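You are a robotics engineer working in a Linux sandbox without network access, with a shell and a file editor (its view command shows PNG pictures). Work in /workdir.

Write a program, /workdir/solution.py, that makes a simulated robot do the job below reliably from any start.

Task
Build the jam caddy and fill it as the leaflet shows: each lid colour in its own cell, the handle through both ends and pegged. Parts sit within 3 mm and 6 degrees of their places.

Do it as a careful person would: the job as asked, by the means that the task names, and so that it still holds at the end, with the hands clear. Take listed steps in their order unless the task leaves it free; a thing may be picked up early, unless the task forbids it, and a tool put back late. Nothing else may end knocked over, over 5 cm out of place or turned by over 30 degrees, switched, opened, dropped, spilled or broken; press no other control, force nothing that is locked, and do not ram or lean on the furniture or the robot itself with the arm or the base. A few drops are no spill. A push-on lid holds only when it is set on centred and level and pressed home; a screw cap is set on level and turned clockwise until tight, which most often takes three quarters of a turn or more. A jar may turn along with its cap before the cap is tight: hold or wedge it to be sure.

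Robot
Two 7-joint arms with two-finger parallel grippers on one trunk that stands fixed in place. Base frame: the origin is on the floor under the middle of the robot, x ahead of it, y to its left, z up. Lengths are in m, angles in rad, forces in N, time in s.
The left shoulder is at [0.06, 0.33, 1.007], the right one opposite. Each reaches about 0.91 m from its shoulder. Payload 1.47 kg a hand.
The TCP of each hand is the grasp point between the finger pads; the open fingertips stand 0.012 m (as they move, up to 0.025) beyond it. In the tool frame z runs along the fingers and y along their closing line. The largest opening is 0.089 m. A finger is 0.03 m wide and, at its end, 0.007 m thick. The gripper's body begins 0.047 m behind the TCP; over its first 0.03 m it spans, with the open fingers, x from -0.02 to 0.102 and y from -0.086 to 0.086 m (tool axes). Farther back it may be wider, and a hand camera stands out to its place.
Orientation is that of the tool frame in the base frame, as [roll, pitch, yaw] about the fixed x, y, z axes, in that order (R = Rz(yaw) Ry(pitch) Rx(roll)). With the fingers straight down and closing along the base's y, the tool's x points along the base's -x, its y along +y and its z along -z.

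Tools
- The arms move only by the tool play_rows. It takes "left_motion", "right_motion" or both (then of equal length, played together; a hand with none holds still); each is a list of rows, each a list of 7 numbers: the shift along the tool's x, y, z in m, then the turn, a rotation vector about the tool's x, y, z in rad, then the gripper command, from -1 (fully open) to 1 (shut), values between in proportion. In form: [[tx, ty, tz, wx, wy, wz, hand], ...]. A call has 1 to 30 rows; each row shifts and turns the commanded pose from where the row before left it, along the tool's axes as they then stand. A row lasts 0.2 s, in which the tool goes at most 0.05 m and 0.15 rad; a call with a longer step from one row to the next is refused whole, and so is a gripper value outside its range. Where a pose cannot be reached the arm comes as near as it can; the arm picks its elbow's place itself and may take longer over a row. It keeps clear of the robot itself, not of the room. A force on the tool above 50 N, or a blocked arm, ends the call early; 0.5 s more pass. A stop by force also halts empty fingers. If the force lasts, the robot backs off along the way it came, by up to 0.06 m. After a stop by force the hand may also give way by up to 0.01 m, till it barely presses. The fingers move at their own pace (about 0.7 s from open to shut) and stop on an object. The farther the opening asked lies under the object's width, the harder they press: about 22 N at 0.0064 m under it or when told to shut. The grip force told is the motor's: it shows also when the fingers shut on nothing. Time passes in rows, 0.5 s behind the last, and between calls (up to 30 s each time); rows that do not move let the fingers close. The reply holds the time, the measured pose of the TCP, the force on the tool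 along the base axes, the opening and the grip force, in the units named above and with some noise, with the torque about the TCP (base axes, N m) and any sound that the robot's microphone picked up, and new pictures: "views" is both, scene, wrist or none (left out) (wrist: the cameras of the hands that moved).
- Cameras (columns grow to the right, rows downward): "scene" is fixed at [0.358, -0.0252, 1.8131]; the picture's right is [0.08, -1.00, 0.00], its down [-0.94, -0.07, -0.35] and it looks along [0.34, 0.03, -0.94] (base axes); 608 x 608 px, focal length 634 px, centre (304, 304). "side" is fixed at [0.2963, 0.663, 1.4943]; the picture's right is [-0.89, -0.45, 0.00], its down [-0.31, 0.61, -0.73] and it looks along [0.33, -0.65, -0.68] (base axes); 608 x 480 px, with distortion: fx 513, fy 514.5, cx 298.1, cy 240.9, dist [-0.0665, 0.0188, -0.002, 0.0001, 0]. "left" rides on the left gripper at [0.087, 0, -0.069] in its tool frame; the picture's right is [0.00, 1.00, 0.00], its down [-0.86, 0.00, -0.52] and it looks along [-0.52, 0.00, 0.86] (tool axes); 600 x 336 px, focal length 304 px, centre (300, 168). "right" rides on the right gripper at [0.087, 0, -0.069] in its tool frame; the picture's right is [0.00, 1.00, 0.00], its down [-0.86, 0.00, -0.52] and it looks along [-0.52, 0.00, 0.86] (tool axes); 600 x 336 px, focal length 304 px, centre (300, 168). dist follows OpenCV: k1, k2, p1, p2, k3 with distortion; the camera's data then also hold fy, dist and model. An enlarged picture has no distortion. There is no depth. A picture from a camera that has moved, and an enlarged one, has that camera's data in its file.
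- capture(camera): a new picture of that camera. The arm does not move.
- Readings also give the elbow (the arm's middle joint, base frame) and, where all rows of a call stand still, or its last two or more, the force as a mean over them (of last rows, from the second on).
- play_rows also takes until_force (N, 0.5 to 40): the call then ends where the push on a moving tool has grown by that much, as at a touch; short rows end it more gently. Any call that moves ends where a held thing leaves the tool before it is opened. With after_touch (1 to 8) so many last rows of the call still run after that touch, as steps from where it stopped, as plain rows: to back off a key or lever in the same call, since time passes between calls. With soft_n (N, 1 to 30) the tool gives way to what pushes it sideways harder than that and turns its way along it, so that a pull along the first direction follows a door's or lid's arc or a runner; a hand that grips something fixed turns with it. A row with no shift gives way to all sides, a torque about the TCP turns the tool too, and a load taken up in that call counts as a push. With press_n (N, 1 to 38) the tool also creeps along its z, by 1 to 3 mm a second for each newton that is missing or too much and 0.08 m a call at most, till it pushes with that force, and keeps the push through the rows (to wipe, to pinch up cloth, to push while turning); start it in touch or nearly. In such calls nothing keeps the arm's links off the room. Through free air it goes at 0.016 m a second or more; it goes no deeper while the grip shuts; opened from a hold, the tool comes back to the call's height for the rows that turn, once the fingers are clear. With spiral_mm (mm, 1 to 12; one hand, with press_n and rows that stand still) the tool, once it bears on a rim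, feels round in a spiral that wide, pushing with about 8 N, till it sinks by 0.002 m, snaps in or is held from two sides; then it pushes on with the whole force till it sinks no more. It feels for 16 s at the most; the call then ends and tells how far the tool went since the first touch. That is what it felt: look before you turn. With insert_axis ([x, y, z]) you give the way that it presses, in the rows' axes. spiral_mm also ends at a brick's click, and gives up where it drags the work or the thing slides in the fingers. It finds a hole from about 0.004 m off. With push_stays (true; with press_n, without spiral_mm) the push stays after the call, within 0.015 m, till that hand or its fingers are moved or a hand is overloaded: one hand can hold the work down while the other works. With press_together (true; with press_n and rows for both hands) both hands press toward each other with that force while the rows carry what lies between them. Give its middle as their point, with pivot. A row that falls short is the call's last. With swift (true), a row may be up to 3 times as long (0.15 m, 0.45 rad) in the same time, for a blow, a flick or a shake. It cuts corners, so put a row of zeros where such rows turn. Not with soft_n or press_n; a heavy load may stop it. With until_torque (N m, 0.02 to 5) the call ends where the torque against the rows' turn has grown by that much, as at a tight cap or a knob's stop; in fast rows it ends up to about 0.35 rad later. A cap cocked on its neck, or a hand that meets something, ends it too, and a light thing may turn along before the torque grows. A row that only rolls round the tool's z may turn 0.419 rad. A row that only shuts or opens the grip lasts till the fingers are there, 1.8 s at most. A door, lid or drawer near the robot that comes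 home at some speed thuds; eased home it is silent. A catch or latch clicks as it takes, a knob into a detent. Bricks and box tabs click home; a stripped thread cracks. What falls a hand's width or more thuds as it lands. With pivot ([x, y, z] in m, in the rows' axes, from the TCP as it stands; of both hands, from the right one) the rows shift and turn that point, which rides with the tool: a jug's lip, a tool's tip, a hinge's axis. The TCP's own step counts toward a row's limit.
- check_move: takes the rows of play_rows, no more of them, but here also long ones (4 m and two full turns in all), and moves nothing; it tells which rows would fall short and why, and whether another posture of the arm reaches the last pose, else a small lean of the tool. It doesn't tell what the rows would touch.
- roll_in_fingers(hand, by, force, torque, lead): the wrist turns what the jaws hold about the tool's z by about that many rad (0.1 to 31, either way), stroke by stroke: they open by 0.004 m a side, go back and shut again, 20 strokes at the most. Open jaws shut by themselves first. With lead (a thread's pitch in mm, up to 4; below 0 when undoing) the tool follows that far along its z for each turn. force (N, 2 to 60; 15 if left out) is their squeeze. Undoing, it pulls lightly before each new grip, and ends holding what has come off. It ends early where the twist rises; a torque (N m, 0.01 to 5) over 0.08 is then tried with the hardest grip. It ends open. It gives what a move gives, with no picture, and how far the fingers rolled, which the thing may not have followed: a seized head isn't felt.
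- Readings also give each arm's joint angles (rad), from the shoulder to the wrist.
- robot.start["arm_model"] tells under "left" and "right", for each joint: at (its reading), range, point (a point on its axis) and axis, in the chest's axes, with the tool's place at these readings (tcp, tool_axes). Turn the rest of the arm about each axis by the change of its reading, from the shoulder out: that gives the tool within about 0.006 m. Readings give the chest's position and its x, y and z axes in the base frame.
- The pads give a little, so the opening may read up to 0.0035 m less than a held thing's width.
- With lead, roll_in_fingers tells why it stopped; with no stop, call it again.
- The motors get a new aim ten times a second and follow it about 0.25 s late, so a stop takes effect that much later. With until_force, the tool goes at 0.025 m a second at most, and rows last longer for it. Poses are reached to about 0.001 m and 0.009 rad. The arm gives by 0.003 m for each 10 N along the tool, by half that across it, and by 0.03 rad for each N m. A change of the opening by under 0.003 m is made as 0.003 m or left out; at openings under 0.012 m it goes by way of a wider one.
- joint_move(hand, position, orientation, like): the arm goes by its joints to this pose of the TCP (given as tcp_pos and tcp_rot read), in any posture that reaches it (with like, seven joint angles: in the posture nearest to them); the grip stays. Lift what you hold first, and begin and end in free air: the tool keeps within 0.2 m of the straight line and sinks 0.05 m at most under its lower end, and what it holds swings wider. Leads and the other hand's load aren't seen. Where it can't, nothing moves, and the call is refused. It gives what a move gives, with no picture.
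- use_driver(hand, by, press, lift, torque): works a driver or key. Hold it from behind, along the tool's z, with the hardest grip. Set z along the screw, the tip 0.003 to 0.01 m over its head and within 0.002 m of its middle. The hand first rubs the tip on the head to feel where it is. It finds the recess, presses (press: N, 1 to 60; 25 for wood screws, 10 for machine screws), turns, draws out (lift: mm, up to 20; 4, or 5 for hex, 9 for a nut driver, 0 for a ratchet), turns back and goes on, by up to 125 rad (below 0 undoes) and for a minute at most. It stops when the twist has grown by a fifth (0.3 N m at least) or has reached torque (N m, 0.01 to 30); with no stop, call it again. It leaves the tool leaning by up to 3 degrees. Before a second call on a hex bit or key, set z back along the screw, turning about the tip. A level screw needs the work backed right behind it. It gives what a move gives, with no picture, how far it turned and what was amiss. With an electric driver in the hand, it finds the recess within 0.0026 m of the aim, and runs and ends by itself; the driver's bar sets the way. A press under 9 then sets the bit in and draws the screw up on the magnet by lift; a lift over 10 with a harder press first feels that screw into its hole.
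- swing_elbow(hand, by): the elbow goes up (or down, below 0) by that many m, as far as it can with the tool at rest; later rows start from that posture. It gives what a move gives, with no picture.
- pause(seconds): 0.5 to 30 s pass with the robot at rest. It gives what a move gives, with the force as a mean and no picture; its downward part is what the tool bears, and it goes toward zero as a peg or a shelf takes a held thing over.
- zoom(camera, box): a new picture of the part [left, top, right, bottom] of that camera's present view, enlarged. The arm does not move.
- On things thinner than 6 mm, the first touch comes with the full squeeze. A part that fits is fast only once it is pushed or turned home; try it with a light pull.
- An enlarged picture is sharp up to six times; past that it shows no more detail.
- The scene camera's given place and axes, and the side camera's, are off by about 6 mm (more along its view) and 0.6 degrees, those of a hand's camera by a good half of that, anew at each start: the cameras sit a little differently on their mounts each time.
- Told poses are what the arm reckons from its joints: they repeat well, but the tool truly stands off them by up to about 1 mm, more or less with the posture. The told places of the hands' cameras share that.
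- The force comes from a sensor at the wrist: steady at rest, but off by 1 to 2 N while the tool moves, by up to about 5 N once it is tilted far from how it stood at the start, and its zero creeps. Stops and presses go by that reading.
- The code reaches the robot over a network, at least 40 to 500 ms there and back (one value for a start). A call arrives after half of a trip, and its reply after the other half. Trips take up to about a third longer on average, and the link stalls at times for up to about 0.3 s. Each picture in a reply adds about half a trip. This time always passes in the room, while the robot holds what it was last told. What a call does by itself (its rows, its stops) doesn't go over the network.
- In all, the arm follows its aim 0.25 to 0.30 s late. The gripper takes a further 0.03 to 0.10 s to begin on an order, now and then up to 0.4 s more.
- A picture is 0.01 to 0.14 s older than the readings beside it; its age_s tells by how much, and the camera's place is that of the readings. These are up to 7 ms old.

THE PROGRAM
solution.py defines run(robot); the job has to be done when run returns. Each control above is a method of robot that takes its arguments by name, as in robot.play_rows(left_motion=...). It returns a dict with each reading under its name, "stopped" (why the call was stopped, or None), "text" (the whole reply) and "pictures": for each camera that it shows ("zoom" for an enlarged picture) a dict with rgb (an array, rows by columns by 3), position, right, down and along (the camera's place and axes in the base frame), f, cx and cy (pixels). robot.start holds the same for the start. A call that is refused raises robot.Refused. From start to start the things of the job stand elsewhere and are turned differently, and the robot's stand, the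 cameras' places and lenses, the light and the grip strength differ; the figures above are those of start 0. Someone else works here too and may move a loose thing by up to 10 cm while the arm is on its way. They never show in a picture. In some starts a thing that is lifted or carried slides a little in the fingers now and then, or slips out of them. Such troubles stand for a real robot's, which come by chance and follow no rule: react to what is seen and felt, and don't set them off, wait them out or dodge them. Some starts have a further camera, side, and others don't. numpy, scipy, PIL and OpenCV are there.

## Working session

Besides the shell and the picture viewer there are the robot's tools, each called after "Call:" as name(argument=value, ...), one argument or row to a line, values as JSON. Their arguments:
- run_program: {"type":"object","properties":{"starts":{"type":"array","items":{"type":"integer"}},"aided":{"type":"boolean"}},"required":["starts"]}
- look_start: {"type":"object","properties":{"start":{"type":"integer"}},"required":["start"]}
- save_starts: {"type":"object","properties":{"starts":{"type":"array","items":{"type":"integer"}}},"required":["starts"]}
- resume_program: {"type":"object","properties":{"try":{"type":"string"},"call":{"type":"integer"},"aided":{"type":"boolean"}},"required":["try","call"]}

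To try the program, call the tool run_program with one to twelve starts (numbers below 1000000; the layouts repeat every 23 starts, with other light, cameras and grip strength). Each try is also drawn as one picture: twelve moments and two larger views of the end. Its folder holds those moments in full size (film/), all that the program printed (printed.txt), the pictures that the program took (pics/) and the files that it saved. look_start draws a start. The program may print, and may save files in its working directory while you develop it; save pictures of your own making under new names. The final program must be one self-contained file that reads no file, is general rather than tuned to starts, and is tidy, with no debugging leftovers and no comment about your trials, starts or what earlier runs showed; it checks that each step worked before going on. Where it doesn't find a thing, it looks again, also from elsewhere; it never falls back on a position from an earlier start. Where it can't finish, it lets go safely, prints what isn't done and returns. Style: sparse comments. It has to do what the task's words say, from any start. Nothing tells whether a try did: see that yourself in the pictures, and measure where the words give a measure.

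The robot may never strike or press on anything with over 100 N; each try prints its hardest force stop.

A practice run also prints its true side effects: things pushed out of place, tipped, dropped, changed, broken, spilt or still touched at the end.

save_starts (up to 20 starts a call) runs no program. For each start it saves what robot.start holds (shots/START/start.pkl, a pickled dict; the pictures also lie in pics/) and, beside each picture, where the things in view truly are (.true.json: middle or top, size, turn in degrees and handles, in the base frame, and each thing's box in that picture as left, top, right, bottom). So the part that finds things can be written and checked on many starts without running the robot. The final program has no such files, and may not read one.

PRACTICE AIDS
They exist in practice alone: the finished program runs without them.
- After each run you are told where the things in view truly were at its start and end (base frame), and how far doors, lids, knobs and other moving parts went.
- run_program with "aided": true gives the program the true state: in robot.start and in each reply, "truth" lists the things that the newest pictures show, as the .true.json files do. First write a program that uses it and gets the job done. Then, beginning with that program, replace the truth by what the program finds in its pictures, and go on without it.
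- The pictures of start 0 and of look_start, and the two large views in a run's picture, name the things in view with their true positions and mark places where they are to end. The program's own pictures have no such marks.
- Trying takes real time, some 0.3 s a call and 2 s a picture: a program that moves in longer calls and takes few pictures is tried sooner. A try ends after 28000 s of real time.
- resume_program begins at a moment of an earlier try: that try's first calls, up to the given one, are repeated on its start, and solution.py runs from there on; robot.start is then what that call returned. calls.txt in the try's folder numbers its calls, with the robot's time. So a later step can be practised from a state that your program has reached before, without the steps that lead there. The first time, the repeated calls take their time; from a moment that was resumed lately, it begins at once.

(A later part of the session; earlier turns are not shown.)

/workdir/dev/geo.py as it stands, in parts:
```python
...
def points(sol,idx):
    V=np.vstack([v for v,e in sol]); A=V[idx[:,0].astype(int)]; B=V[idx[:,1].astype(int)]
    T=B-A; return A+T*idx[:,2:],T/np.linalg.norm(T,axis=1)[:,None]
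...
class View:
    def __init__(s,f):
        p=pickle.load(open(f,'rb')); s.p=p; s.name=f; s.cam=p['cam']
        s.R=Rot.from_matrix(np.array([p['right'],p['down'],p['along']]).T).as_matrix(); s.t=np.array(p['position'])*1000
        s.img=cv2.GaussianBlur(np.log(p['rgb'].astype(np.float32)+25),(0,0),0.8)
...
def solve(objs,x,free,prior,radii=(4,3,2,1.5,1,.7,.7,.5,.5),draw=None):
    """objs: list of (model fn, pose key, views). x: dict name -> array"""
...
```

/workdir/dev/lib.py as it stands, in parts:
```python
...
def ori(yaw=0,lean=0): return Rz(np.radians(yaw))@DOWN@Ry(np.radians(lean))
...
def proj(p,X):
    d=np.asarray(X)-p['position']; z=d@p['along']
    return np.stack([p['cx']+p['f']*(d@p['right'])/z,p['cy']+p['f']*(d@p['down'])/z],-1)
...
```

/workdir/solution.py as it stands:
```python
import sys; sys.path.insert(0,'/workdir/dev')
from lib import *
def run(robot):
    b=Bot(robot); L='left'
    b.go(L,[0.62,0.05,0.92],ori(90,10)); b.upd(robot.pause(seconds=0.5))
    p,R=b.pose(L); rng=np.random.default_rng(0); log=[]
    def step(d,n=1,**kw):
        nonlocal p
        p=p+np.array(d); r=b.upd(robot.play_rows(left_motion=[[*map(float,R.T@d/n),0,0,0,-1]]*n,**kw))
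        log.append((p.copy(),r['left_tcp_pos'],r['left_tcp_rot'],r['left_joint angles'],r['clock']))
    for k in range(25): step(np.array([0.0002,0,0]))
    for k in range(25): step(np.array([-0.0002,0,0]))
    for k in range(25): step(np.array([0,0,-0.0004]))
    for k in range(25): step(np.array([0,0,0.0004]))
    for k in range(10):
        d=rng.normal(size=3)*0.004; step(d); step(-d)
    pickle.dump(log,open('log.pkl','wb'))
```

```bash
cd /workdir
cat > /tmp/d.py <<'EOF'
import pickle,json,numpy as np,cv2,sys
sys.path.insert(0,'/workdir/dev')
from lib import proj
np.set_printoptions(precision=2,suppress=True,linewidth=170)
out=[]
for s in [0,1,2,5,6,8,9,10,11,16,17,23,25,28,31,34,36,40]:
    d=pickle.load(open(f'/workdir/shots/{s}/start.pkl','rb')); p=d['pictures']['scene']
    X,Y=np.meshgrid(np.arange(.90,.50,-.002),np.arange(.55,-.55,-.002),indexing='ij')
    u=proj(p,np.dstack([X,Y,X*0+.755])).astype(np.float32)-.5
    o=cv2.remap(p['rgb'],u[...,0],u[...,1],cv2.INTER_LINEAR).astype(np.float32)
    m=np.median(o.reshape(-1,3)[o.reshape(-1,3).min(1)>60],0)
    w=o/m; 
    hsv=cv2.cvtColor((w/2).astype(np.float32),cv2.COLOR_RGB2HSV)
    sat=np.clip(hsv[...,1]*2.5,0,1)
    vis=cv2.cvtColor(np.dstack([hsv[...,0],np.ones_like(sat),sat]).astype(np.float32),cv2.COLOR_HSV2RGB)
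    out.append((vis*255).astype(np.uint8))
    row=[]
    for t in json.load(open(f'/workdir/shots/{s}/pics/000_scene.true.json'))['things']:
        if 'jar' in t['name']:
            i,j=int((.9-t['centre'][0])/.002),int((.55-t['centre'][1])/.002)
            h=hsv[i-12:i+12,j-12:j+12].reshape(-1,3); h=h[h[:,1]>.45]
            if len(h): row.append(f"{t['name'][:3]} {np.median((h[:,0]+30)%360-30):.0f}/{np.median(h[:,1]):.2f}/{np.median(h[:,2])*2:.2f}")
    if len(out)%3==0: print(s,m,*row)
cv2.imwrite('/tmp/v.png',np.vstack([np.hstack(out[i:i+3]) for i in range(0,18,3)])[...,::-1])
EOF
python3 /tmp/d.py
```

```text
2 [175. 151. 117.] str 4/0.84/0.77 apr 24/0.81/0.80 plu 286/0.60/0.51 goo 104/0.65/0.58 blu 226/0.74/0.66 lem 56/0.76/1.08
8 [165. 143. 107.] str 3/0.78/0.86 apr 29/0.83/1.01 plu 282/0.61/0.64 goo 106/0.61/0.69 blu 226/0.75/0.85 lem 57/0.68/1.14
11 [167. 151. 122.] str 3/0.76/0.92 apr 27/0.79/0.78 plu 282/0.60/0.69 goo 106/0.61/0.72 blu 225/0.71/0.89 lem 57/0.71/1.16
23 [180. 156. 118.] str 4/0.79/0.91 apr 29/0.81/0.98 plu 282/0.62/0.67 goo 105/0.61/0.74 blu 225/0.70/0.92 lem 58/0.70/1.17
31 [167. 144. 115.] str 3/0.78/0.87 apr 25/0.83/0.81 plu 283/0.62/0.66 goo 104/0.61/0.65 blu 226/0.75/0.79 lem 57/0.72/1.14
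40 [182. 160. 124.] str 4/0.81/0.51 apr 22/0.86/0.68 plu 284/0.61/0.62 goo 85/0.65/0.40 blu 228/0.68/0.44 lem 49/0.77/0.86
```

View /tmp/v.png

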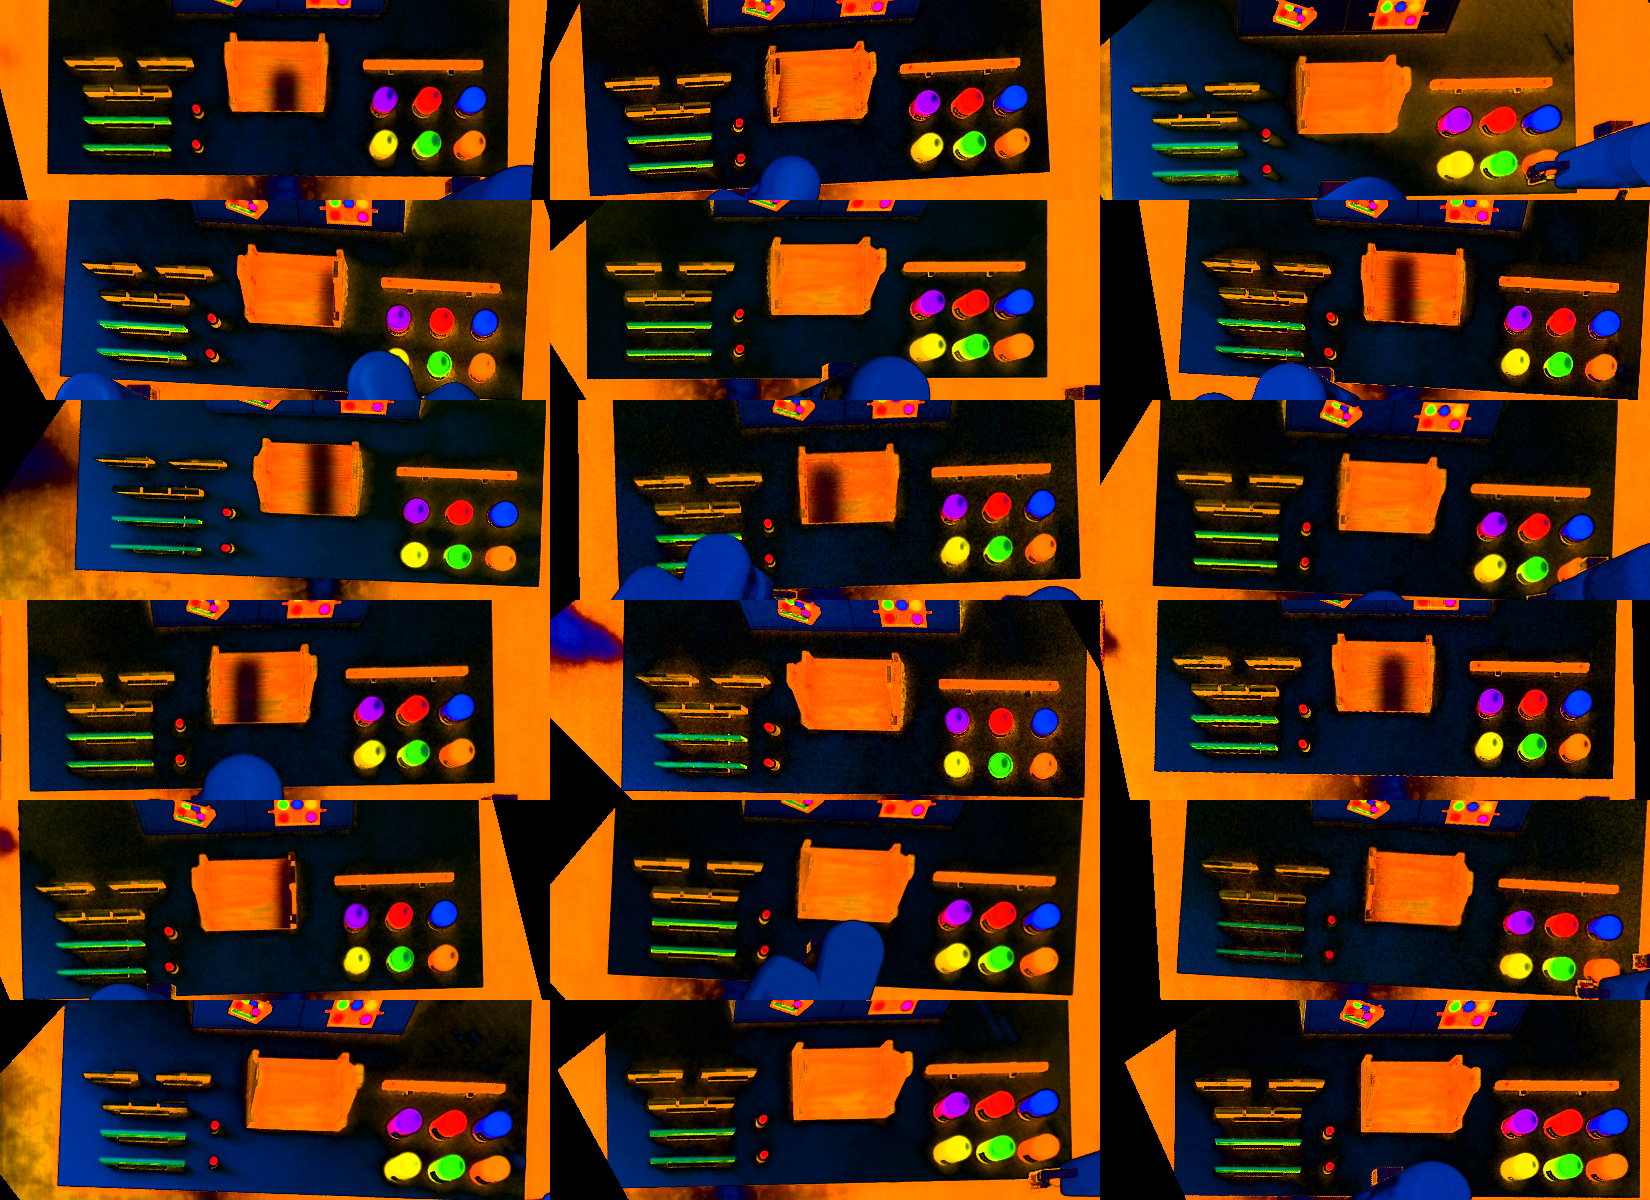

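```bash
mkdir -p /workdir/src; cd /workdir
cat > src/1_geometry.py <<'EOF'
"""Build the jam caddy and fill it as its leaflet shows. Lengths in mm, angles in degrees."""
import itertools
from functools import lru_cache

import cv2
import numpy as np
from scipy.spatial import ConvexHull
from scipy.spatial.transform import Rotation

# ---------------------------------------------------------------- poses (4 x 4)

norm = np.linalg.norm
inv = np.linalg.inv


def twist(v):
    """Pose from a shift and a rotation vector."""
    T = np.eye(4)
    T[:3, :3] = Rotation.from_rotvec(v[3:6], degrees=True).as_matrix()
    T[:3, 3] = v[:3]
    return T


def untwist(T):
    return np.r_[T[:3, 3], Rotation.from_matrix(T[:3, :3]).as_rotvec(degrees=True)]


def shift(x=0.0, y=0.0, z=0.0):
    T = np.eye(4)
    T[:3, 3] = x, y, z
    return T


def turn(x=0.0, y=0.0, z=0.0):
    return twist([0, 0, 0, x, y, z])


def apply(T, points):
    return np.asarray(points, float) @ T[:3, :3].T + T[:3, 3]


def heading(T):
    """Turn of a thing's long (y) axis about the vertical."""
    return np.degrees(np.arctan2(-T[0, 1], T[1, 1]))


def tilt(T):
    return np.degrees(np.arccos(np.clip(T[2, 2], -1, 1)))


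def wrap(angle, period=360.0):
    return (angle + period / 2) % period - period / 2


def blend(A, B, t):
    d = untwist(inv(A) @ B)
    return A @ twist(d * t)


# ---------------------------------------------------------------- shapes

def box(x0, x1, y0, y1, z0, z1):
    return np.array(list(itertools.product((x0, x1), (y0, y1), (z0, z1))), float)


def prism(outline, y0, y1):
    return np.array([(x, y, z) for x, z in outline for y in (y0, y1)], float)


def lathe(*profile, sides=32):
    a = np.arange(sides) * 2 * np.pi / sides
    return np.vstack([np.c_[r * np.cos(a), r * np.sin(a), np.full(sides, z)] for r, z in profile])


class Shape:
    """A union of convex solids, with sample points along its edges."""

    def __init__(self, solids, step=2.0, rings=()):
        hulls = [ConvexHull(s) for s in solids]
        self.solids = [s[h.vertices] for s, h in zip(solids, hulls)]
        self.planes = [np.unique(h.equations.round(5), axis=0) for h in hulls]
        self.balls = [(s.mean(0), norm(s - s.mean(0), axis=1).max()) for s in self.solids]
        self.corners = np.vstack(self.solids)
        self.middle = (self.corners.min(0) + self.corners.max(0)) / 2
        self.radius = norm(self.corners - self.middle, axis=1).max()
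        rows = []
        for h in hulls:
            for i, j in ((i, j) for i, near in enumerate(h.neighbors) for j in near if j > i):
                n1, n2 = h.equations[i, :3], h.equations[j, :3]
                if n1 @ n2 < 0.9999:
                    a, b = h.points[np.intersect1d(h.simplices[i], h.simplices[j])]
                    length = norm(b - a)
                    count = max(1, int(length / step))
                    for t in (np.arange(count) + 0.5) / count:
                        rows.append([*(a + t * (b - a)), *((b - a) / length), *n1, *n2,
                                     n1 @ n2 < 0.6, min(1.0, length / step)])
        rows = np.array(rows)
        P, N1, N2 = rows[:, :3], rows[:, 6:9], rows[:, 9:12]
        self.skin = np.vstack([P, self.corners])
        buried = (self.distance(P + 0.4 * N1 - 0.1 * N2) < 0) | (self.distance(P + 0.4 * N2 - 0.1 * N1) < 0)
        rows = [rows[~buried]]
        for centre, radius, up in rings:
            c, s = np.cos(np.arange(20) * np.pi / 10), np.sin(np.arange(20) * np.pi / 10)
            rows.append(np.c_[centre + radius * np.c_[c, s, 0 * c], -s, c, 0 * c,
                              np.tile([0, 0, up, 0, 0, up, 1, 1.5], (20, 1))])
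        rows = np.vstack(rows)
        self.points, self.tangents, self.n1, self.n2 = (rows[:, k:k + 3] for k in (0, 3, 6, 9))
        self.sharp, self.weight = rows[:, 12] > 0, rows[:, 13]

    def distance(self, points):
        """A lower bound of each point's distance; below 0 inside."""
        return np.min([(points @ p[:, :3].T + p[:, 3]).max(1) for p in self.planes], axis=0)

    def hides(self, points, eye, margin):
        hidden = np.zeros(len(points), bool)
        rays = eye - points
        length2 = (rays ** 2).sum(1)
        for planes, (centre, radius) in zip(self.planes, self.balls):
            t = np.clip(((centre - points) * rays).sum(1) / length2, 0, 1)
            k = np.flatnonzero((norm(points + t[:, None] * rays - centre, axis=1) < radius + 4) & ~hidden)
            if len(k):
                a = points[k] @ planes[:, :3].T + planes[:, 3] - margin
                b = rays[k] @ planes[:, :3].T
                t = -a / np.where(np.abs(b) < 1e-9, 1e-9, b)
                hidden[k] = np.where(b < 0, t, 0).max(1).clip(0) < np.where(b >= 0, t, 1).min(1).clip(None, 1)
        return hidden


def gap(shape_a, pose_a, shape_b, pose_b):
    """Clearance between two placed shapes, up to 30."""
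    best = 30.0
    for a, b, T in ((shape_a, shape_b, inv(pose_b) @ pose_a), (shape_b, shape_a, inv(pose_a) @ pose_b)):
        if norm(apply(T, a.middle) - b.middle) > a.radius + b.radius + best:
            break
        P = apply(T, a.skin)
        P = P[((P > b.corners.min(0) - best) & (P < b.corners.max(0) + best)).all(1)]
        if len(P):
            best = min(best, b.distance(P).min())
    return best


# The caddy's axes: x across it (away from the robot), y along it, z up from its underside.
BOARD_Z = 731.0
FLOOR, WALL, PEAK = 8.0, 46.0, 127.8
GABLE_IN, GABLE_OUT = 85.4, 93.3
SLAT_X, NOTCH_Y, CELL_X, CELL_Y = 59.15, 27.85, 30.8, 55.65
HOLE_Z, PEG_Y = 108.7, 107.0
PLANK_H, JAR_H, PEG_SHAFT, PEG_H = 34.0, 58.0, 22.0, 40.0
BOTH = (1, -1)


def frame_solids():
    solids = [box(-70.4, 70.4, -GABLE_OUT, GABLE_OUT, 0, FLOOR)]
    for s in BOTH:
        inner, outer, rib = s * GABLE_IN, s * GABLE_OUT, s * 80.5
        solids += [box(-70.2, 70.2, inner, outer, FLOOR, WALL),
                   prism([(-52.3, WALL), (52.3, WALL), (22, 99.9), (-22, 99.9)], inner, outer),
                   prism([(-22, 117.5), (22, 117.5), (15, PEAK), (-15, PEAK)], inner, outer)]
        for t in BOTH:
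            solids += [box(t * 63.3, t * 70.2, rib, inner, FLOOR, WALL),
                       box(t * 6.5, t * 55.0, rib, inner, FLOOR, WALL),
                       box(t * 8.6, t * 22, inner, outer, 99.9, 117.5)]
    return solids


def rails(inner, half_length):
    return Shape([box(s * inner, s * (inner + 6.8), -half_length, half_length, 0, 12) for s in BOTH])


SHAPES = {
    "board": Shape([box(-260, 260, -470, 470, -9, 0)], step=40),
    "frame": Shape(frame_solids()),
    "slat": Shape([box(-3.4, 3.4, -84.7, 84.7, 0, PLANK_H)]),
    "long divider": Shape([box(-5.9, 5.9, -84.7, 84.7, 0, 16.7), box(-5.9, 5.9, -24.2, 24.2, 16.7, PLANK_H)]
                          + [box(-5.9, 5.9, s * 31.5, s * 84.7, 16.7, PLANK_H) for s in BOTH]),
    "short divider": Shape([box(-2.9, 2.9, -54.5, 54.5, 17.3, PLANK_H)]
                           + [box(-2.9, 2.9, s * 6.6, s * 54.5, 0, 17.3) for s in BOTH]),
    "jar": Shape([lathe((21, 0), (23, 2), (23, 43), (21, 45)), lathe((22.5, 45), (22.5, 56.5), (21, JAR_H))]),
    "handle": Shape([np.vstack([box(-7.9, 7.9, -116.5, 116.5, 0.1, 15.9), box(-6, 6, -119, 119, 2, 14)])],
                    rings=[((0, s * PEG_Y, z), 3.6, up) for s in BOTH for z, up in ((15.9, 1), (0.1, -1))]),
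    "peg": Shape([lathe((2, 0), (3, 2), (3, PEG_SHAFT), sides=16),
                  lathe((7, PEG_SHAFT), (7, PEG_H - 1.5), (5.5, PEG_H), sides=24)], step=1.0),
}
HOLDERS = {
    "slat": rails(4.4, 50), "long divider": rails(6.9, 50), "short divider": rails(3.9, 40),
    "handle": Shape([box(-15, 15, s * 55, s * 65, -10, 0) for s in BOTH]),
    "peg": Shape([lathe((10.5, -1), (10.5, PEG_SHAFT))]),
}

# ---------------------------------------------------------------- the hand

OPEN = 89.0
POINT_DOWN = turn(y=180)
HAND_CAMERA = shift(87, 0, -69) @ turn(y=-31.21) @ turn(z=90)


def tip_reach(opening):
    """How far the fingertips stand beyond the TCP."""
    return np.sqrt(58 ** 2 - (opening / 2 - 7) ** 2) - 33.1


@lru_cache(maxsize=None)
def hand_shape(opening):
    y, z = opening / 2, tip_reach(opening)
    corner_y, corner_z = np.interp(opening, (0, 46, OPEN), (55, 73, 87)), np.interp(opening, (0, OPEN), (-36, -62))
    solids = [np.vstack([box(-21, 21, -48, 48, -47, -48), box(-29, 29, -50, 50, -90, -91),
                         box(-38, 38, -44, 44, -145, -146)]),
              lathe((46, -146), (50, -290), sides=8),
              box(-56, -28, -17, 17, -120, -79),
              prism([(95, -63), (111, -86), (88, -98), (74, -75)], -14, 14),
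              prism([(33, -126), (33, -112), (80, -82), (87, -92)], -6, 6)]
    for s in BOTH:
        knuckle = box(-1, 1, s * (y + 3), s * (y + 18), z - 52, z - 37)
        solids += [box(-15.5, 15.5, s * y, s * (y + 6.5), z - 38, z),
                   box(-8.5, 8.5, s * (y + 5), s * (y + 12.5), z - 40, z - 7),
                   np.vstack([knuckle * (13, 1, 1), box(-13, 13, s * 12, s * 28, -60, -55)]),
                   np.vstack([knuckle * (8, 1, 1),
                              box(-8, 8, s * (corner_y - 10), s * corner_y, corner_z - 8, corner_z + 3),
                              box(-8, 8, s * 44, s * 50, corner_z - 25, corner_z - 20)])]
    return Shape(solids, step=4.0)


def hand_at(opening):
    return hand_shape(int(round(np.clip(opening, 0, OPEN))))


class Thing:
    """pose is given in the parent's axes: the base (None), a hand's name, or another thing."""

    def __init__(self, kind, pose, colour=None, shape=None, parent=None):
        self.kind, self.pose, self.colour, self.parent = kind, pose, colour, parent
        self.shape = shape or SHAPES[kind]
        self.name = f"{colour} jar" if kind == "jar" else kind


EOF
cat > src/2_vision.py <<'EOF'
# ---------------------------------------------------------------- pictures

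# Hue range and saturation range, after balancing on the cream board.
COLOURS = {
    "red": (-14, 13, 0.45, 1), "orange": (15, 40, 0.55, 1), "yellow": (46, 68, 0.42, 1),
    "green": (80, 130, 0.35, 1), "blue": (205, 245, 0.42, 1), "purple": (262, 315, 0.3, 1),
    "wood": (8, 42, 0.24, 1), "pine": (22, 54, 0.11, 0.68), "paint": (85, 175, 0.14, 1),
    "any": (-180, 180, 0.2, 1),
}
LIDS = ("red", "orange", "yellow", "green", "blue", "purple")
OPPONENT = np.array([[0.33, 0.33, 0.33], [1.2, -1.2, 0], [0.7, 0.7, -1.4]], np.float32).T


class View:
    """One picture, with where its camera and both hands stood."""

    def __init__(self, camera, picture, mount, hands):
        self.camera, self.mount, self.hands = camera, mount, hands
        self.rgb = np.asarray(picture["rgb"])[..., :3]
        self.told = shift(*np.asarray(picture["position"]) * 1000)
        axes = np.array([picture["right"], picture["down"], picture["along"]]).T
        self.told[:3, :3] = Rotation.from_matrix(axes).as_matrix()
        self.f, self.centre = picture["f"], np.array([picture["cx"], picture["cy"]]) - 0.5
        self.size = np.array(self.rgb.shape[1::-1])
        self.nudge = np.eye(4)
        self.balance(np.array([1.0, 0.89, 0.7]))

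    def balance(self, cream):
        image = cv2.GaussianBlur(self.rgb.astype(np.float32), (0, 0), 0.7)
        self.image = (image * (np.mean(cream) / cream)).astype(np.float32)
        self.hsv = cv2.cvtColor(self.image + 2, cv2.COLOR_RGB2HSV)

    def cream(self, x, y):
        """The commonest pale colour over a patch of the board's plane, or None."""
        X, Y = np.meshgrid(np.linspace(*x, 90), np.linspace(*y, 150))
        uv, depth = self.project(np.c_[X.ravel(), Y.ravel(), np.full(X.size, BOARD_Z)])
        uv = uv[self.inside(uv) & (depth > 0)].round().astype(int)
        c = self.rgb[uv[:, 1], uv[:, 0]].astype(float)
        c = c[(c.min(1) > 50) & (c.max(1) < 250) & (c[:, 2] > 0.5 * c[:, 0]) & (c[:, 2] < 0.93 * c[:, 0])]
        return np.median(c / c[:, :1], axis=0) if len(c) > 300 else None

    @property
    def pose(self):
        return self.told @ self.mount.pose @ self.nudge

    def project(self, points):
        c = apply(inv(self.pose), points)
        depth = c[..., 2]
        return c[..., :2] / np.maximum(depth, 1.0)[..., None] * self.f + self.centre, depth

    def ground(self, uv, z):
        """Where the rays through these pixels meet the level z."""
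        T = self.pose
        uv = (np.asarray(uv, float) - self.centre) / self.f
        rays = np.concatenate([uv, np.ones_like(uv[..., :1])], axis=-1) @ T[:3, :3].T
        return T[:3, 3] + rays * ((z - T[2, 3]) / np.minimum(rays[..., 2:], -1e-3))

    def inside(self, uv, border=2):
        return ((uv >= border) & (uv <= self.size - 1 - border)).all(-1)

    def place(self, thing):
        if thing.parent is None:
            return thing.pose
        if isinstance(thing.parent, str):
            return self.hands[thing.parent][0] @ thing.pose
        return self.place(thing.parent) @ thing.pose

    def colour(self, name):
        h0, h1, s0, s1 = COLOURS[name]
        hue, sat, value = cv2.split(self.hsv)
        off = np.abs(wrap(hue - (h0 + h1) / 2)) - (h1 - h0) / 2
        return (np.clip(1 - off / 6, 0, 1) * np.clip((sat / s0 - 0.7) / 0.6, 0, 1)
                * np.clip(1 - (sat - s1) / 0.1, 0, 1) * np.clip(value / 10 - 1, 0, 1)).astype(np.float32)

    def outlines(self, shape, T):
        """Each solid's outline in pixels."""
        out = []
        for solid in shape.solids:
            uv, depth = self.project(apply(T, solid))
            if depth.min() > 12:
                out.append(cv2.convexHull(uv.clip(-5000, 5000).astype(np.float32))[:, 0])
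        return out

    def cover(self, placed, grow=0):
        mask = np.zeros(self.rgb.shape[:2], np.uint8)
        for shape, T in placed:
            for outline in self.outlines(shape, T):
                cv2.fillConvexPoly(mask, (outline * 8).round().astype(np.int32), 1, shift=3)
        return cv2.dilate(mask, np.ones((2 * grow + 1,) * 2, np.uint8)) > 0

    def hand_shapes(self):
        return [(hand_at(opening), T) for T, opening in self.hands.values()]

    def edges(self, thing, others):
        """The thing's edge samples that show in this picture: indices, points, pixels, normals, pixels per mm."""
        shape, T, camera = thing.shape, self.place(thing), self.pose
        eye = apply(inv(T), camera[:3, 3])
        rays = eye - shape.points
        rays /= norm(rays, axis=1)[:, None]
        a, b = (rays * shape.n1).sum(1), (rays * shape.n2).sum(1)
        outline = a * b < 0
        k = np.flatnonzero((outline | (shape.sharp & (a > 0.1) & (b > 0.1)))
                           & (np.abs((rays * shape.tangents).sum(1)) < 0.96))
        X = apply(T, shape.points[k])
        uv, depth = self.project(X)
        keep = self.inside(uv, 5) & (depth > 30) & (X[:, 2] > BOARD_Z + 2.5)
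        keep[keep] = ~shape.hides(shape.points[k[keep]], eye, -0.2)
        blockers = [(o.shape, self.place(o), -0.2 if o.parent is thing else 0.6) for o in others if o is not thing]
        for other, placed, margin in blockers + [(s, p, 1.2) for s, p in self.hand_shapes()]:
            back = inv(placed)
            keep[keep] = ~other.hides(apply(back, X[keep]), apply(back, camera[:3, 3]), margin)
        k, X, uv, depth = k[keep], X[keep], uv[keep], depth[keep]
        along = self.project(X + 0.1 * shape.tangents[k] @ T[:3, :3].T)[0] - uv
        normals = np.c_[-along[:, 1], along[:, 0]] / norm(along, axis=1)[:, None]
        return k, X, uv, normals, self.f / depth, np.where(outline[k], 1.0, 0.5) * shape.weight[k]

    def nearest_edge(self, uv, normals, reach):
        """Offset along each normal to the best colour step within reach (pixels), and its contrast."""
        span = np.ceil(reach.max())
        d = np.arange(-span - 1.5, span + 2, 0.5)
        tangents = np.c_[normals[:, 1], -normals[:, 0]]
        profile = 0
        for side in (-1.5, 0, 1.5):
            q = (uv[:, None] + normals[:, None] * d[:, None] + side * tangents[:, None]).astype(np.float32)
            profile = profile + cv2.remap(self.image, q[..., 0], q[..., 1], cv2.INTER_CUBIC,
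                                          borderMode=cv2.BORDER_REPLICATE) / 3
        step = norm((profile[:, 2:] - profile[:, :-2]) @ OPPONENT, axis=2)
        contrast = step[:, 1:-1] / (profile[:, 2:-2].mean(2) + 25)
        peak = (step[:, 1:-1] >= step[:, 2:]) & (step[:, 1:-1] > step[:, :-2])
        d = d[2:-2]
        score = peak * np.minimum(contrast, 0.2 + 0.2 * contrast) * np.exp(-(d / reach[:, None]) ** 2)
        k, i = score.argmax(1), np.arange(len(uv))
        a, b, c = step[i, k], step[i, k + 1], step[i, k + 2]
        found = (score[i, k] > 0) & (np.abs(d[k]) < 1.5 * reach)
        return (d[k] + 0.25 * (a - c) / np.minimum(a - 2 * b + c, -1e-6)) * found, contrast[i, k] * found


class Mount:
    """How a camera truly sits, against where it is told to be."""

    def __init__(self):
        self.pose = np.eye(4)


FINE = (2.5, 2, 1.5, 1.2, 0.9, 0.7, 0.6)
COARSE = (6, 5, 4, 3) + FINE


def fit(views, used, world, free, reaches=FINE):
    """Move the free things, mounts and views until the edges of the used things match the pictures.

    free maps each of them to the spread of its six degrees of freedom, in its own axes.
    Returns, for each used thing, the share of its edge samples that match and their number.
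    """
    slot = {key: slice(6 * i, 6 * i + 6) for i, key in enumerate(free)}
    field = {key: "nudge" if isinstance(key, View) else "pose" for key in free}
    first = {key: getattr(key, field[key]).copy() for key in free}
    stiffness = np.concatenate([1 / np.maximum(np.array(s, float), 1e-4) ** 2 for s in free.values()] or [[]])
    tally = {}

    def slopes(T, X, direction):
        local, pull = apply(inv(T), X), direction @ T[:3, :3]
        return np.c_[pull, np.radians(np.cross(local, pull))]

    for reach in reaches:
        rows = []
        for view, thing in itertools.product(views, used):
            k, X, uv, normals, scale, weight = view.edges(thing, world)
            if len(k) < 4:
                continue
            window = np.maximum(reach * scale, 1.5)
            offset, contrast = view.nearest_edge(uv, normals, window)
            camera = view.pose
            across = np.c_[normals, -((uv - view.centre) / view.f * normals).sum(1)] @ camera[:3, :3].T
            J = np.zeros((len(k), len(stiffness)))
            link = thing
            while isinstance(link, Thing):
                if link in slot:
                    J[:, slot[link]] = slopes(view.place(link), X, across)
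                link = link.parent
            for key in (view, view.mount):
                if key in slot:
                    J[:, slot[key]] = -slopes(camera, X, across)
            noise = 2.5 ** 2 * (0.2 ** 2 + (0.25 / scale) ** 2)
            rows.append((J, offset / scale, weight * np.clip(contrast / 0.12, 0, 1) ** 2 / noise,
                         0.45 * window / scale, contrast, weight, np.full(len(k), used.index(thing)),
                         np.maximum(0.6, 0.8 / scale)))
        if not rows:
            return {thing: (0.0, 0) for thing in used}
        J, miss, trust, width, contrast, weight, owner, allowed = (np.concatenate(c) for c in zip(*rows))
        delta = np.zeros(len(stiffness))
        if free:
            drift = np.concatenate([untwist(inv(first[key]) @ getattr(key, field[key])) for key in free])
            for _ in range(6):
                w = trust / (1 + ((miss - J @ delta) / width) ** 2) ** 2
                delta = np.linalg.solve(J.T @ (J * w[:, None]) + np.diag(stiffness),
                                        J.T @ (w * miss) - stiffness * drift)
            for key in free:
                setattr(key, field[key], getattr(key, field[key]) @ twist(delta[slot[key]]))
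        good = (np.abs(miss - J @ delta) < allowed) & (contrast > 0.05)
        for i, thing in enumerate(used):
            total = weight[owner == i].sum()
            tally[thing] = (weight[good & (owner == i)].sum() / max(total, 1e-6), int((owner == i).sum()))
    return tally


def spot(view, shape, like, known, guess, reach, turns=(0,), cell=1.5):
    """Slide and turn the shape's outline over a colour map, near the guess. Returns the best pose and its score.

    like is the map; known marks the pixels that count.
    """
    middle = apply(guess, shape.middle)
    level = middle[2]
    candidates = []
    for angle in turns:
        T = shift(*middle) @ turn(z=angle) @ shift(*-middle) @ guess
        candidates.append((T, [(view.ground(o, level)[:, :2] - middle[:2]) / cell for o in view.outlines(shape, T)]))
    if not all(outlines for _, outlines in candidates):
        return guess, 0.0
    band = max(2, int(round(min(5.0, shape.radius / 5) / cell)))
    half = int(min(np.abs(np.vstack([o for _, outlines in candidates for o in outlines])).max(), 400)) + band + 2
    slide = int(np.ceil(reach / cell))
    axis = np.arange(-half - slide, half + slide + 1) * cell
    X, Y = np.meshgrid(middle[0] + axis, middle[1] + axis)
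    uv, depth = view.project(np.dstack([X, Y, np.full(X.shape, level)]))
    uv = uv.astype(np.float32)
    counts = cv2.remap(known.astype(np.float32), uv[..., 0], uv[..., 1], cv2.INTER_LINEAR) * (depth > 1)
    like = cv2.remap(like, uv[..., 0], uv[..., 1], cv2.INTER_LINEAR) * counts
    best = guess, 0.0
    for T, outlines in candidates:
        body = np.zeros((2 * half + 1,) * 2, np.uint8)
        for outline in outlines:
            cv2.fillConvexPoly(body, ((outline + half) * 16).round().astype(np.int32), 1, shift=4)
        ring = cv2.dilate(body, cv2.getStructuringElement(cv2.MORPH_ELLIPSE, (2 * band + 1,) * 2)) - body
        score = 0
        for mask, sign in ((body, 1), (ring, -1)):
            hit, seen = (cv2.matchTemplate(m, mask.astype(np.float32), cv2.TM_CCORR) for m in (like, counts))
            score = score + sign * hit / (0.85 * seen + 0.15 * mask.sum())
        row, column = np.unravel_index(score.argmax(), score.shape)
        if score[row, column] > best[1]:
            best = shift((column - slide) * cell, (row - slide) * cell) @ T, float(score[row, column])
    return best


def blobs(like, least):
    """Centre, area and pixels of each patch of a colour map."""
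    count, labels, stats, centres = cv2.connectedComponentsWithStats((like > 0.5).astype(np.uint8))
    order = [i for i in np.argsort(-stats[:, 4]) if i and stats[i, 4] >= least]
    return [(centres[i], stats[i, 4], np.argwhere(labels == i)[:, ::-1]) for i in order[:12]]


def read_plan(view, axes):
    """The lid colours of the leaflet's view from above: {(row, column): colour}, rows from near, columns from right."""
    discs = {c: [(p, a) for p, a, _ in blobs(view.colour(c), 12)] for c in LIDS if c != "orange"}
    cells = list(itertools.product(range(2), range(3)))
    for anchor, area in discs["blue"]:
        size = np.sqrt(area)
        picks = {}
        for colour, found in discs.items():
            near = [(a, tuple(p)) for p, a in found if norm(p - anchor) < 5.5 * size and 0.35 < a / area < 3]
            if near:
                picks[colour] = max(near)[1]
        if len(picks) < len(discs):
            continue
        P = apply(inv(axes), view.ground(list(picks.values()), BOARD_Z + 30))[:, :2]
        for layout in itertools.permutations(cells, len(picks)):
            A = np.c_[np.array(layout), np.ones(len(layout))]
            (row, column, _), *_ = solution = np.linalg.lstsq(A, P, rcond=None)
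            if (row[0] > 1.5 * abs(row[1]) and column[1] > 1.5 * abs(column[0])
                    and np.abs(A @ solution[0] - P).max() < 0.15 * column[1]):
                plan = dict(zip(layout, picks))
                return {cell: plan.get(cell, "orange") for cell in cells}
    return None


EOF
cat > build.sh <<'EOF'
#!/bin/bash
cd /workdir; cat src/[1-8]_*.py > solution.py
if [ "$1" = dev ]; then cat src/9_dev.py >> solution.py; fi
cp solution.py dev/sol.py
EOF
chmod +x build.sh; ./build.sh; cat > dev/tools.py <<'EOF'
import sys,pickle; sys.path.insert(0,'/workdir/dev')
from sol import *
np.set_printoptions(precision=2,suppress=True,linewidth=170)
def hands_of(st):
    out={}
    for h in ('left','right'):
        T=shift(*np.array(st[h+'_tcp_pos'])*1000); T[:3,:3]=Rotation.from_euler('xyz',st[h+'_tcp_rot']).as_matrix()
        out[h]=(T,st[h+'_width']*1000)
    return out
def load(f,mounts):
    p=pickle.load(open(f,'rb')); return View(p['cam'],p,mounts[p['cam']],hands_of(p['state']))
def overlay(v,used,world,hand=False):
    im=v.rgb.copy()
    if hand:
        for s,T in v.hand_shapes():
            for o in v.outlines(s,T): cv2.polylines(im,[o.astype(np.int32)],True,(0,255,255),1)
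    for t in used:
        k,X,uv,n,sc,w=v.edges(t,world)
        if len(k)==0: continue
        off,c=v.nearest_edge(uv,n,np.maximum(.7*sc,1.5))
        for a,o,cc,s in zip(uv,off,c,sc):
            cv2.circle(im,(int(a[0]*16),int(a[1]*16)),10,(0,255,0) if abs(o/s)<max(.4,.6/s) and cc>.05 else (255,0,255),-1,cv2.LINE_AA,4)
    return im
def mosaic(ims,cols,out='/tmp/v.png'):
    h=max(i.shape[0] for i in ims); w=max(i.shape[1] for i in ims)
    ims=[cv2.copyMakeBorder(i,0,h-i.shape[0],0,w-i.shape[1],0) for i in ims]
    while len(ims)%cols: ims.append(ims[0]*0)
    cv2.imwrite(out,np.vstack([np.hstack(ims[i:i+cols]) for i in range(0,len(ims),cols)])[...,::-1])
EOF
cat > dev/t1.py <<'EOF'
from tools import *
import time
M={c:Mount() for c in ('left','right','scene','side')}
A=[load(f'../runs/005_start0/v{i}.pkl',M) for i in range(9)]
F=Thing('frame',shift(633,-4,731)@turn(z=1))
t=time.time()
v=A[0]; F.pose,sc=spot(v,F.shape,v.colour('wood'),~v.cover(v.hand_shapes(),6),F.pose,25,np.arange(-6,7,2)); print(untwist(F.pose),sc,time.time()-t)
print(fit(A,[F],[F],{F:[8,8,2,0,0,3],M['left']:[3,3,3,.4,.4,.4]},COARSE).values(),time.time()-t)
print(untwist(F.pose),untwist(M['left'].pose))
print(fit(A,[F],[F],{F:[8,8,2,0,0,3],M['left']:[3,3,3,.4,.4,.4],**{v:[.4,.4,.4,.05,.05,.05] for v in A}}).values())
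print(untwist(F.pose),untwist(M['left'].pose)); print(np.array([untwist(v.nudge) for v in A]))
R=[load(f'../runs/006_start0/r{i}.pkl',M) for i in range(7)]
J=[Thing('jar',shift(x,y,731),c) for x,y,c in [(683,-294,'red'),(597,-378,'orange'),(684,-209,'purple'),(598,-293,'green'),(682,-379,'blue'),(599,-208,'yellow')]]
H=Thing('handle',shift(763,-290,741)@turn(z=-.85)); F.pose=shift(624.9,1.3,731)@turn(z=-1.22)
W=J+[H,F]
print(fit(R,W,W,{M['right']:[3,3,3,.4,.4,.4]},COARSE).values())
print(fit(R,W,W,{M['right']:[3,3,3,.4,.4,.4],**{j:[1,1,0,0,0,0] for j in J},H:[1,1,0,0,0,.3],**{v:[.4,.4,.4,.05,.05,.05] for v in R}}).values())
print(untwist(M['right'].pose),untwist(H.pose))
P=Thing('peg',shift(673,161,732)); C=Thing('holder',P.pose.copy(),shape=HOLDERS['peg'])
V=[load(f'../runs/006_start0/{n}.pkl',M) for n in ('p5','p6','d6')]
print(fit(V,[P,C],[P,C],{P:[2,2,0,0,0,0],C:[2,2,0,0,0,0]}).values(),untwist(P.pose),untwist(C.pose))
mosaic([overlay(R[i],W,W,True) for i in (1,3,4)]+[overlay(V[1],[P,C],[P,C]),overlay(V[0],[P,C],[P,C],True),overlay(load('../runs/007_start0/h3.pkl',M),[],[],True)],3)
EOF
cd dev; python3 t1.py
```

```text
[628.5   5.  731.    0.    0.   -1. ] 0.8533865638332219 0.08992934226989746
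dict_values([(0.0, 0)]) 0.12386488914489746
[628.5   5.  731.    0.    0.   -1. ] [0. 0. 0. 0. 0. 0.]
dict_values([(0.0, 0)])
[628.5   5.  731.    0.    0.   -1. ] [0. 0. 0. 0. 0. 0.]
[[0. 0. 0. 0. 0. 0.]
 [0. 0. 0. 0. 0. 0.]
 [0. 0. 0. 0. 0. 0.]
 [0. 0. 0. 0. 0. 0.]
 [0. 0. 0. 0. 0. 0.]
 [0. 0. 0. 0. 0. 0.]
 [0. 0. 0. 0. 0. 0.]
 [0. 0. 0. 0. 0. 0.]
 [0. 0. 0. 0. 0. 0.]]
dict_values([(0.0, 0), (0.0, 0), (0.0, 0), (0.0, 0), (0.0, 0), (0.0, 0), (0.0, 0), (0.0, 0)])
dict_values([(0.0, 0), (0.0, 0), (0.0, 0), (0.0, 0), (0.0, 0), (0.0, 0), (0.0, 0), (0.0, 0)])
[0. 0. 0. 0. 0. 0.] [ 763.   -290.    741.      0.      0.     -0.85]
dict_values([(0.0, 0), (0.0, 0)]) [673. 161. 732.   0.   0.   0.] [673. 161. 732.   0.   0.   0.]
```

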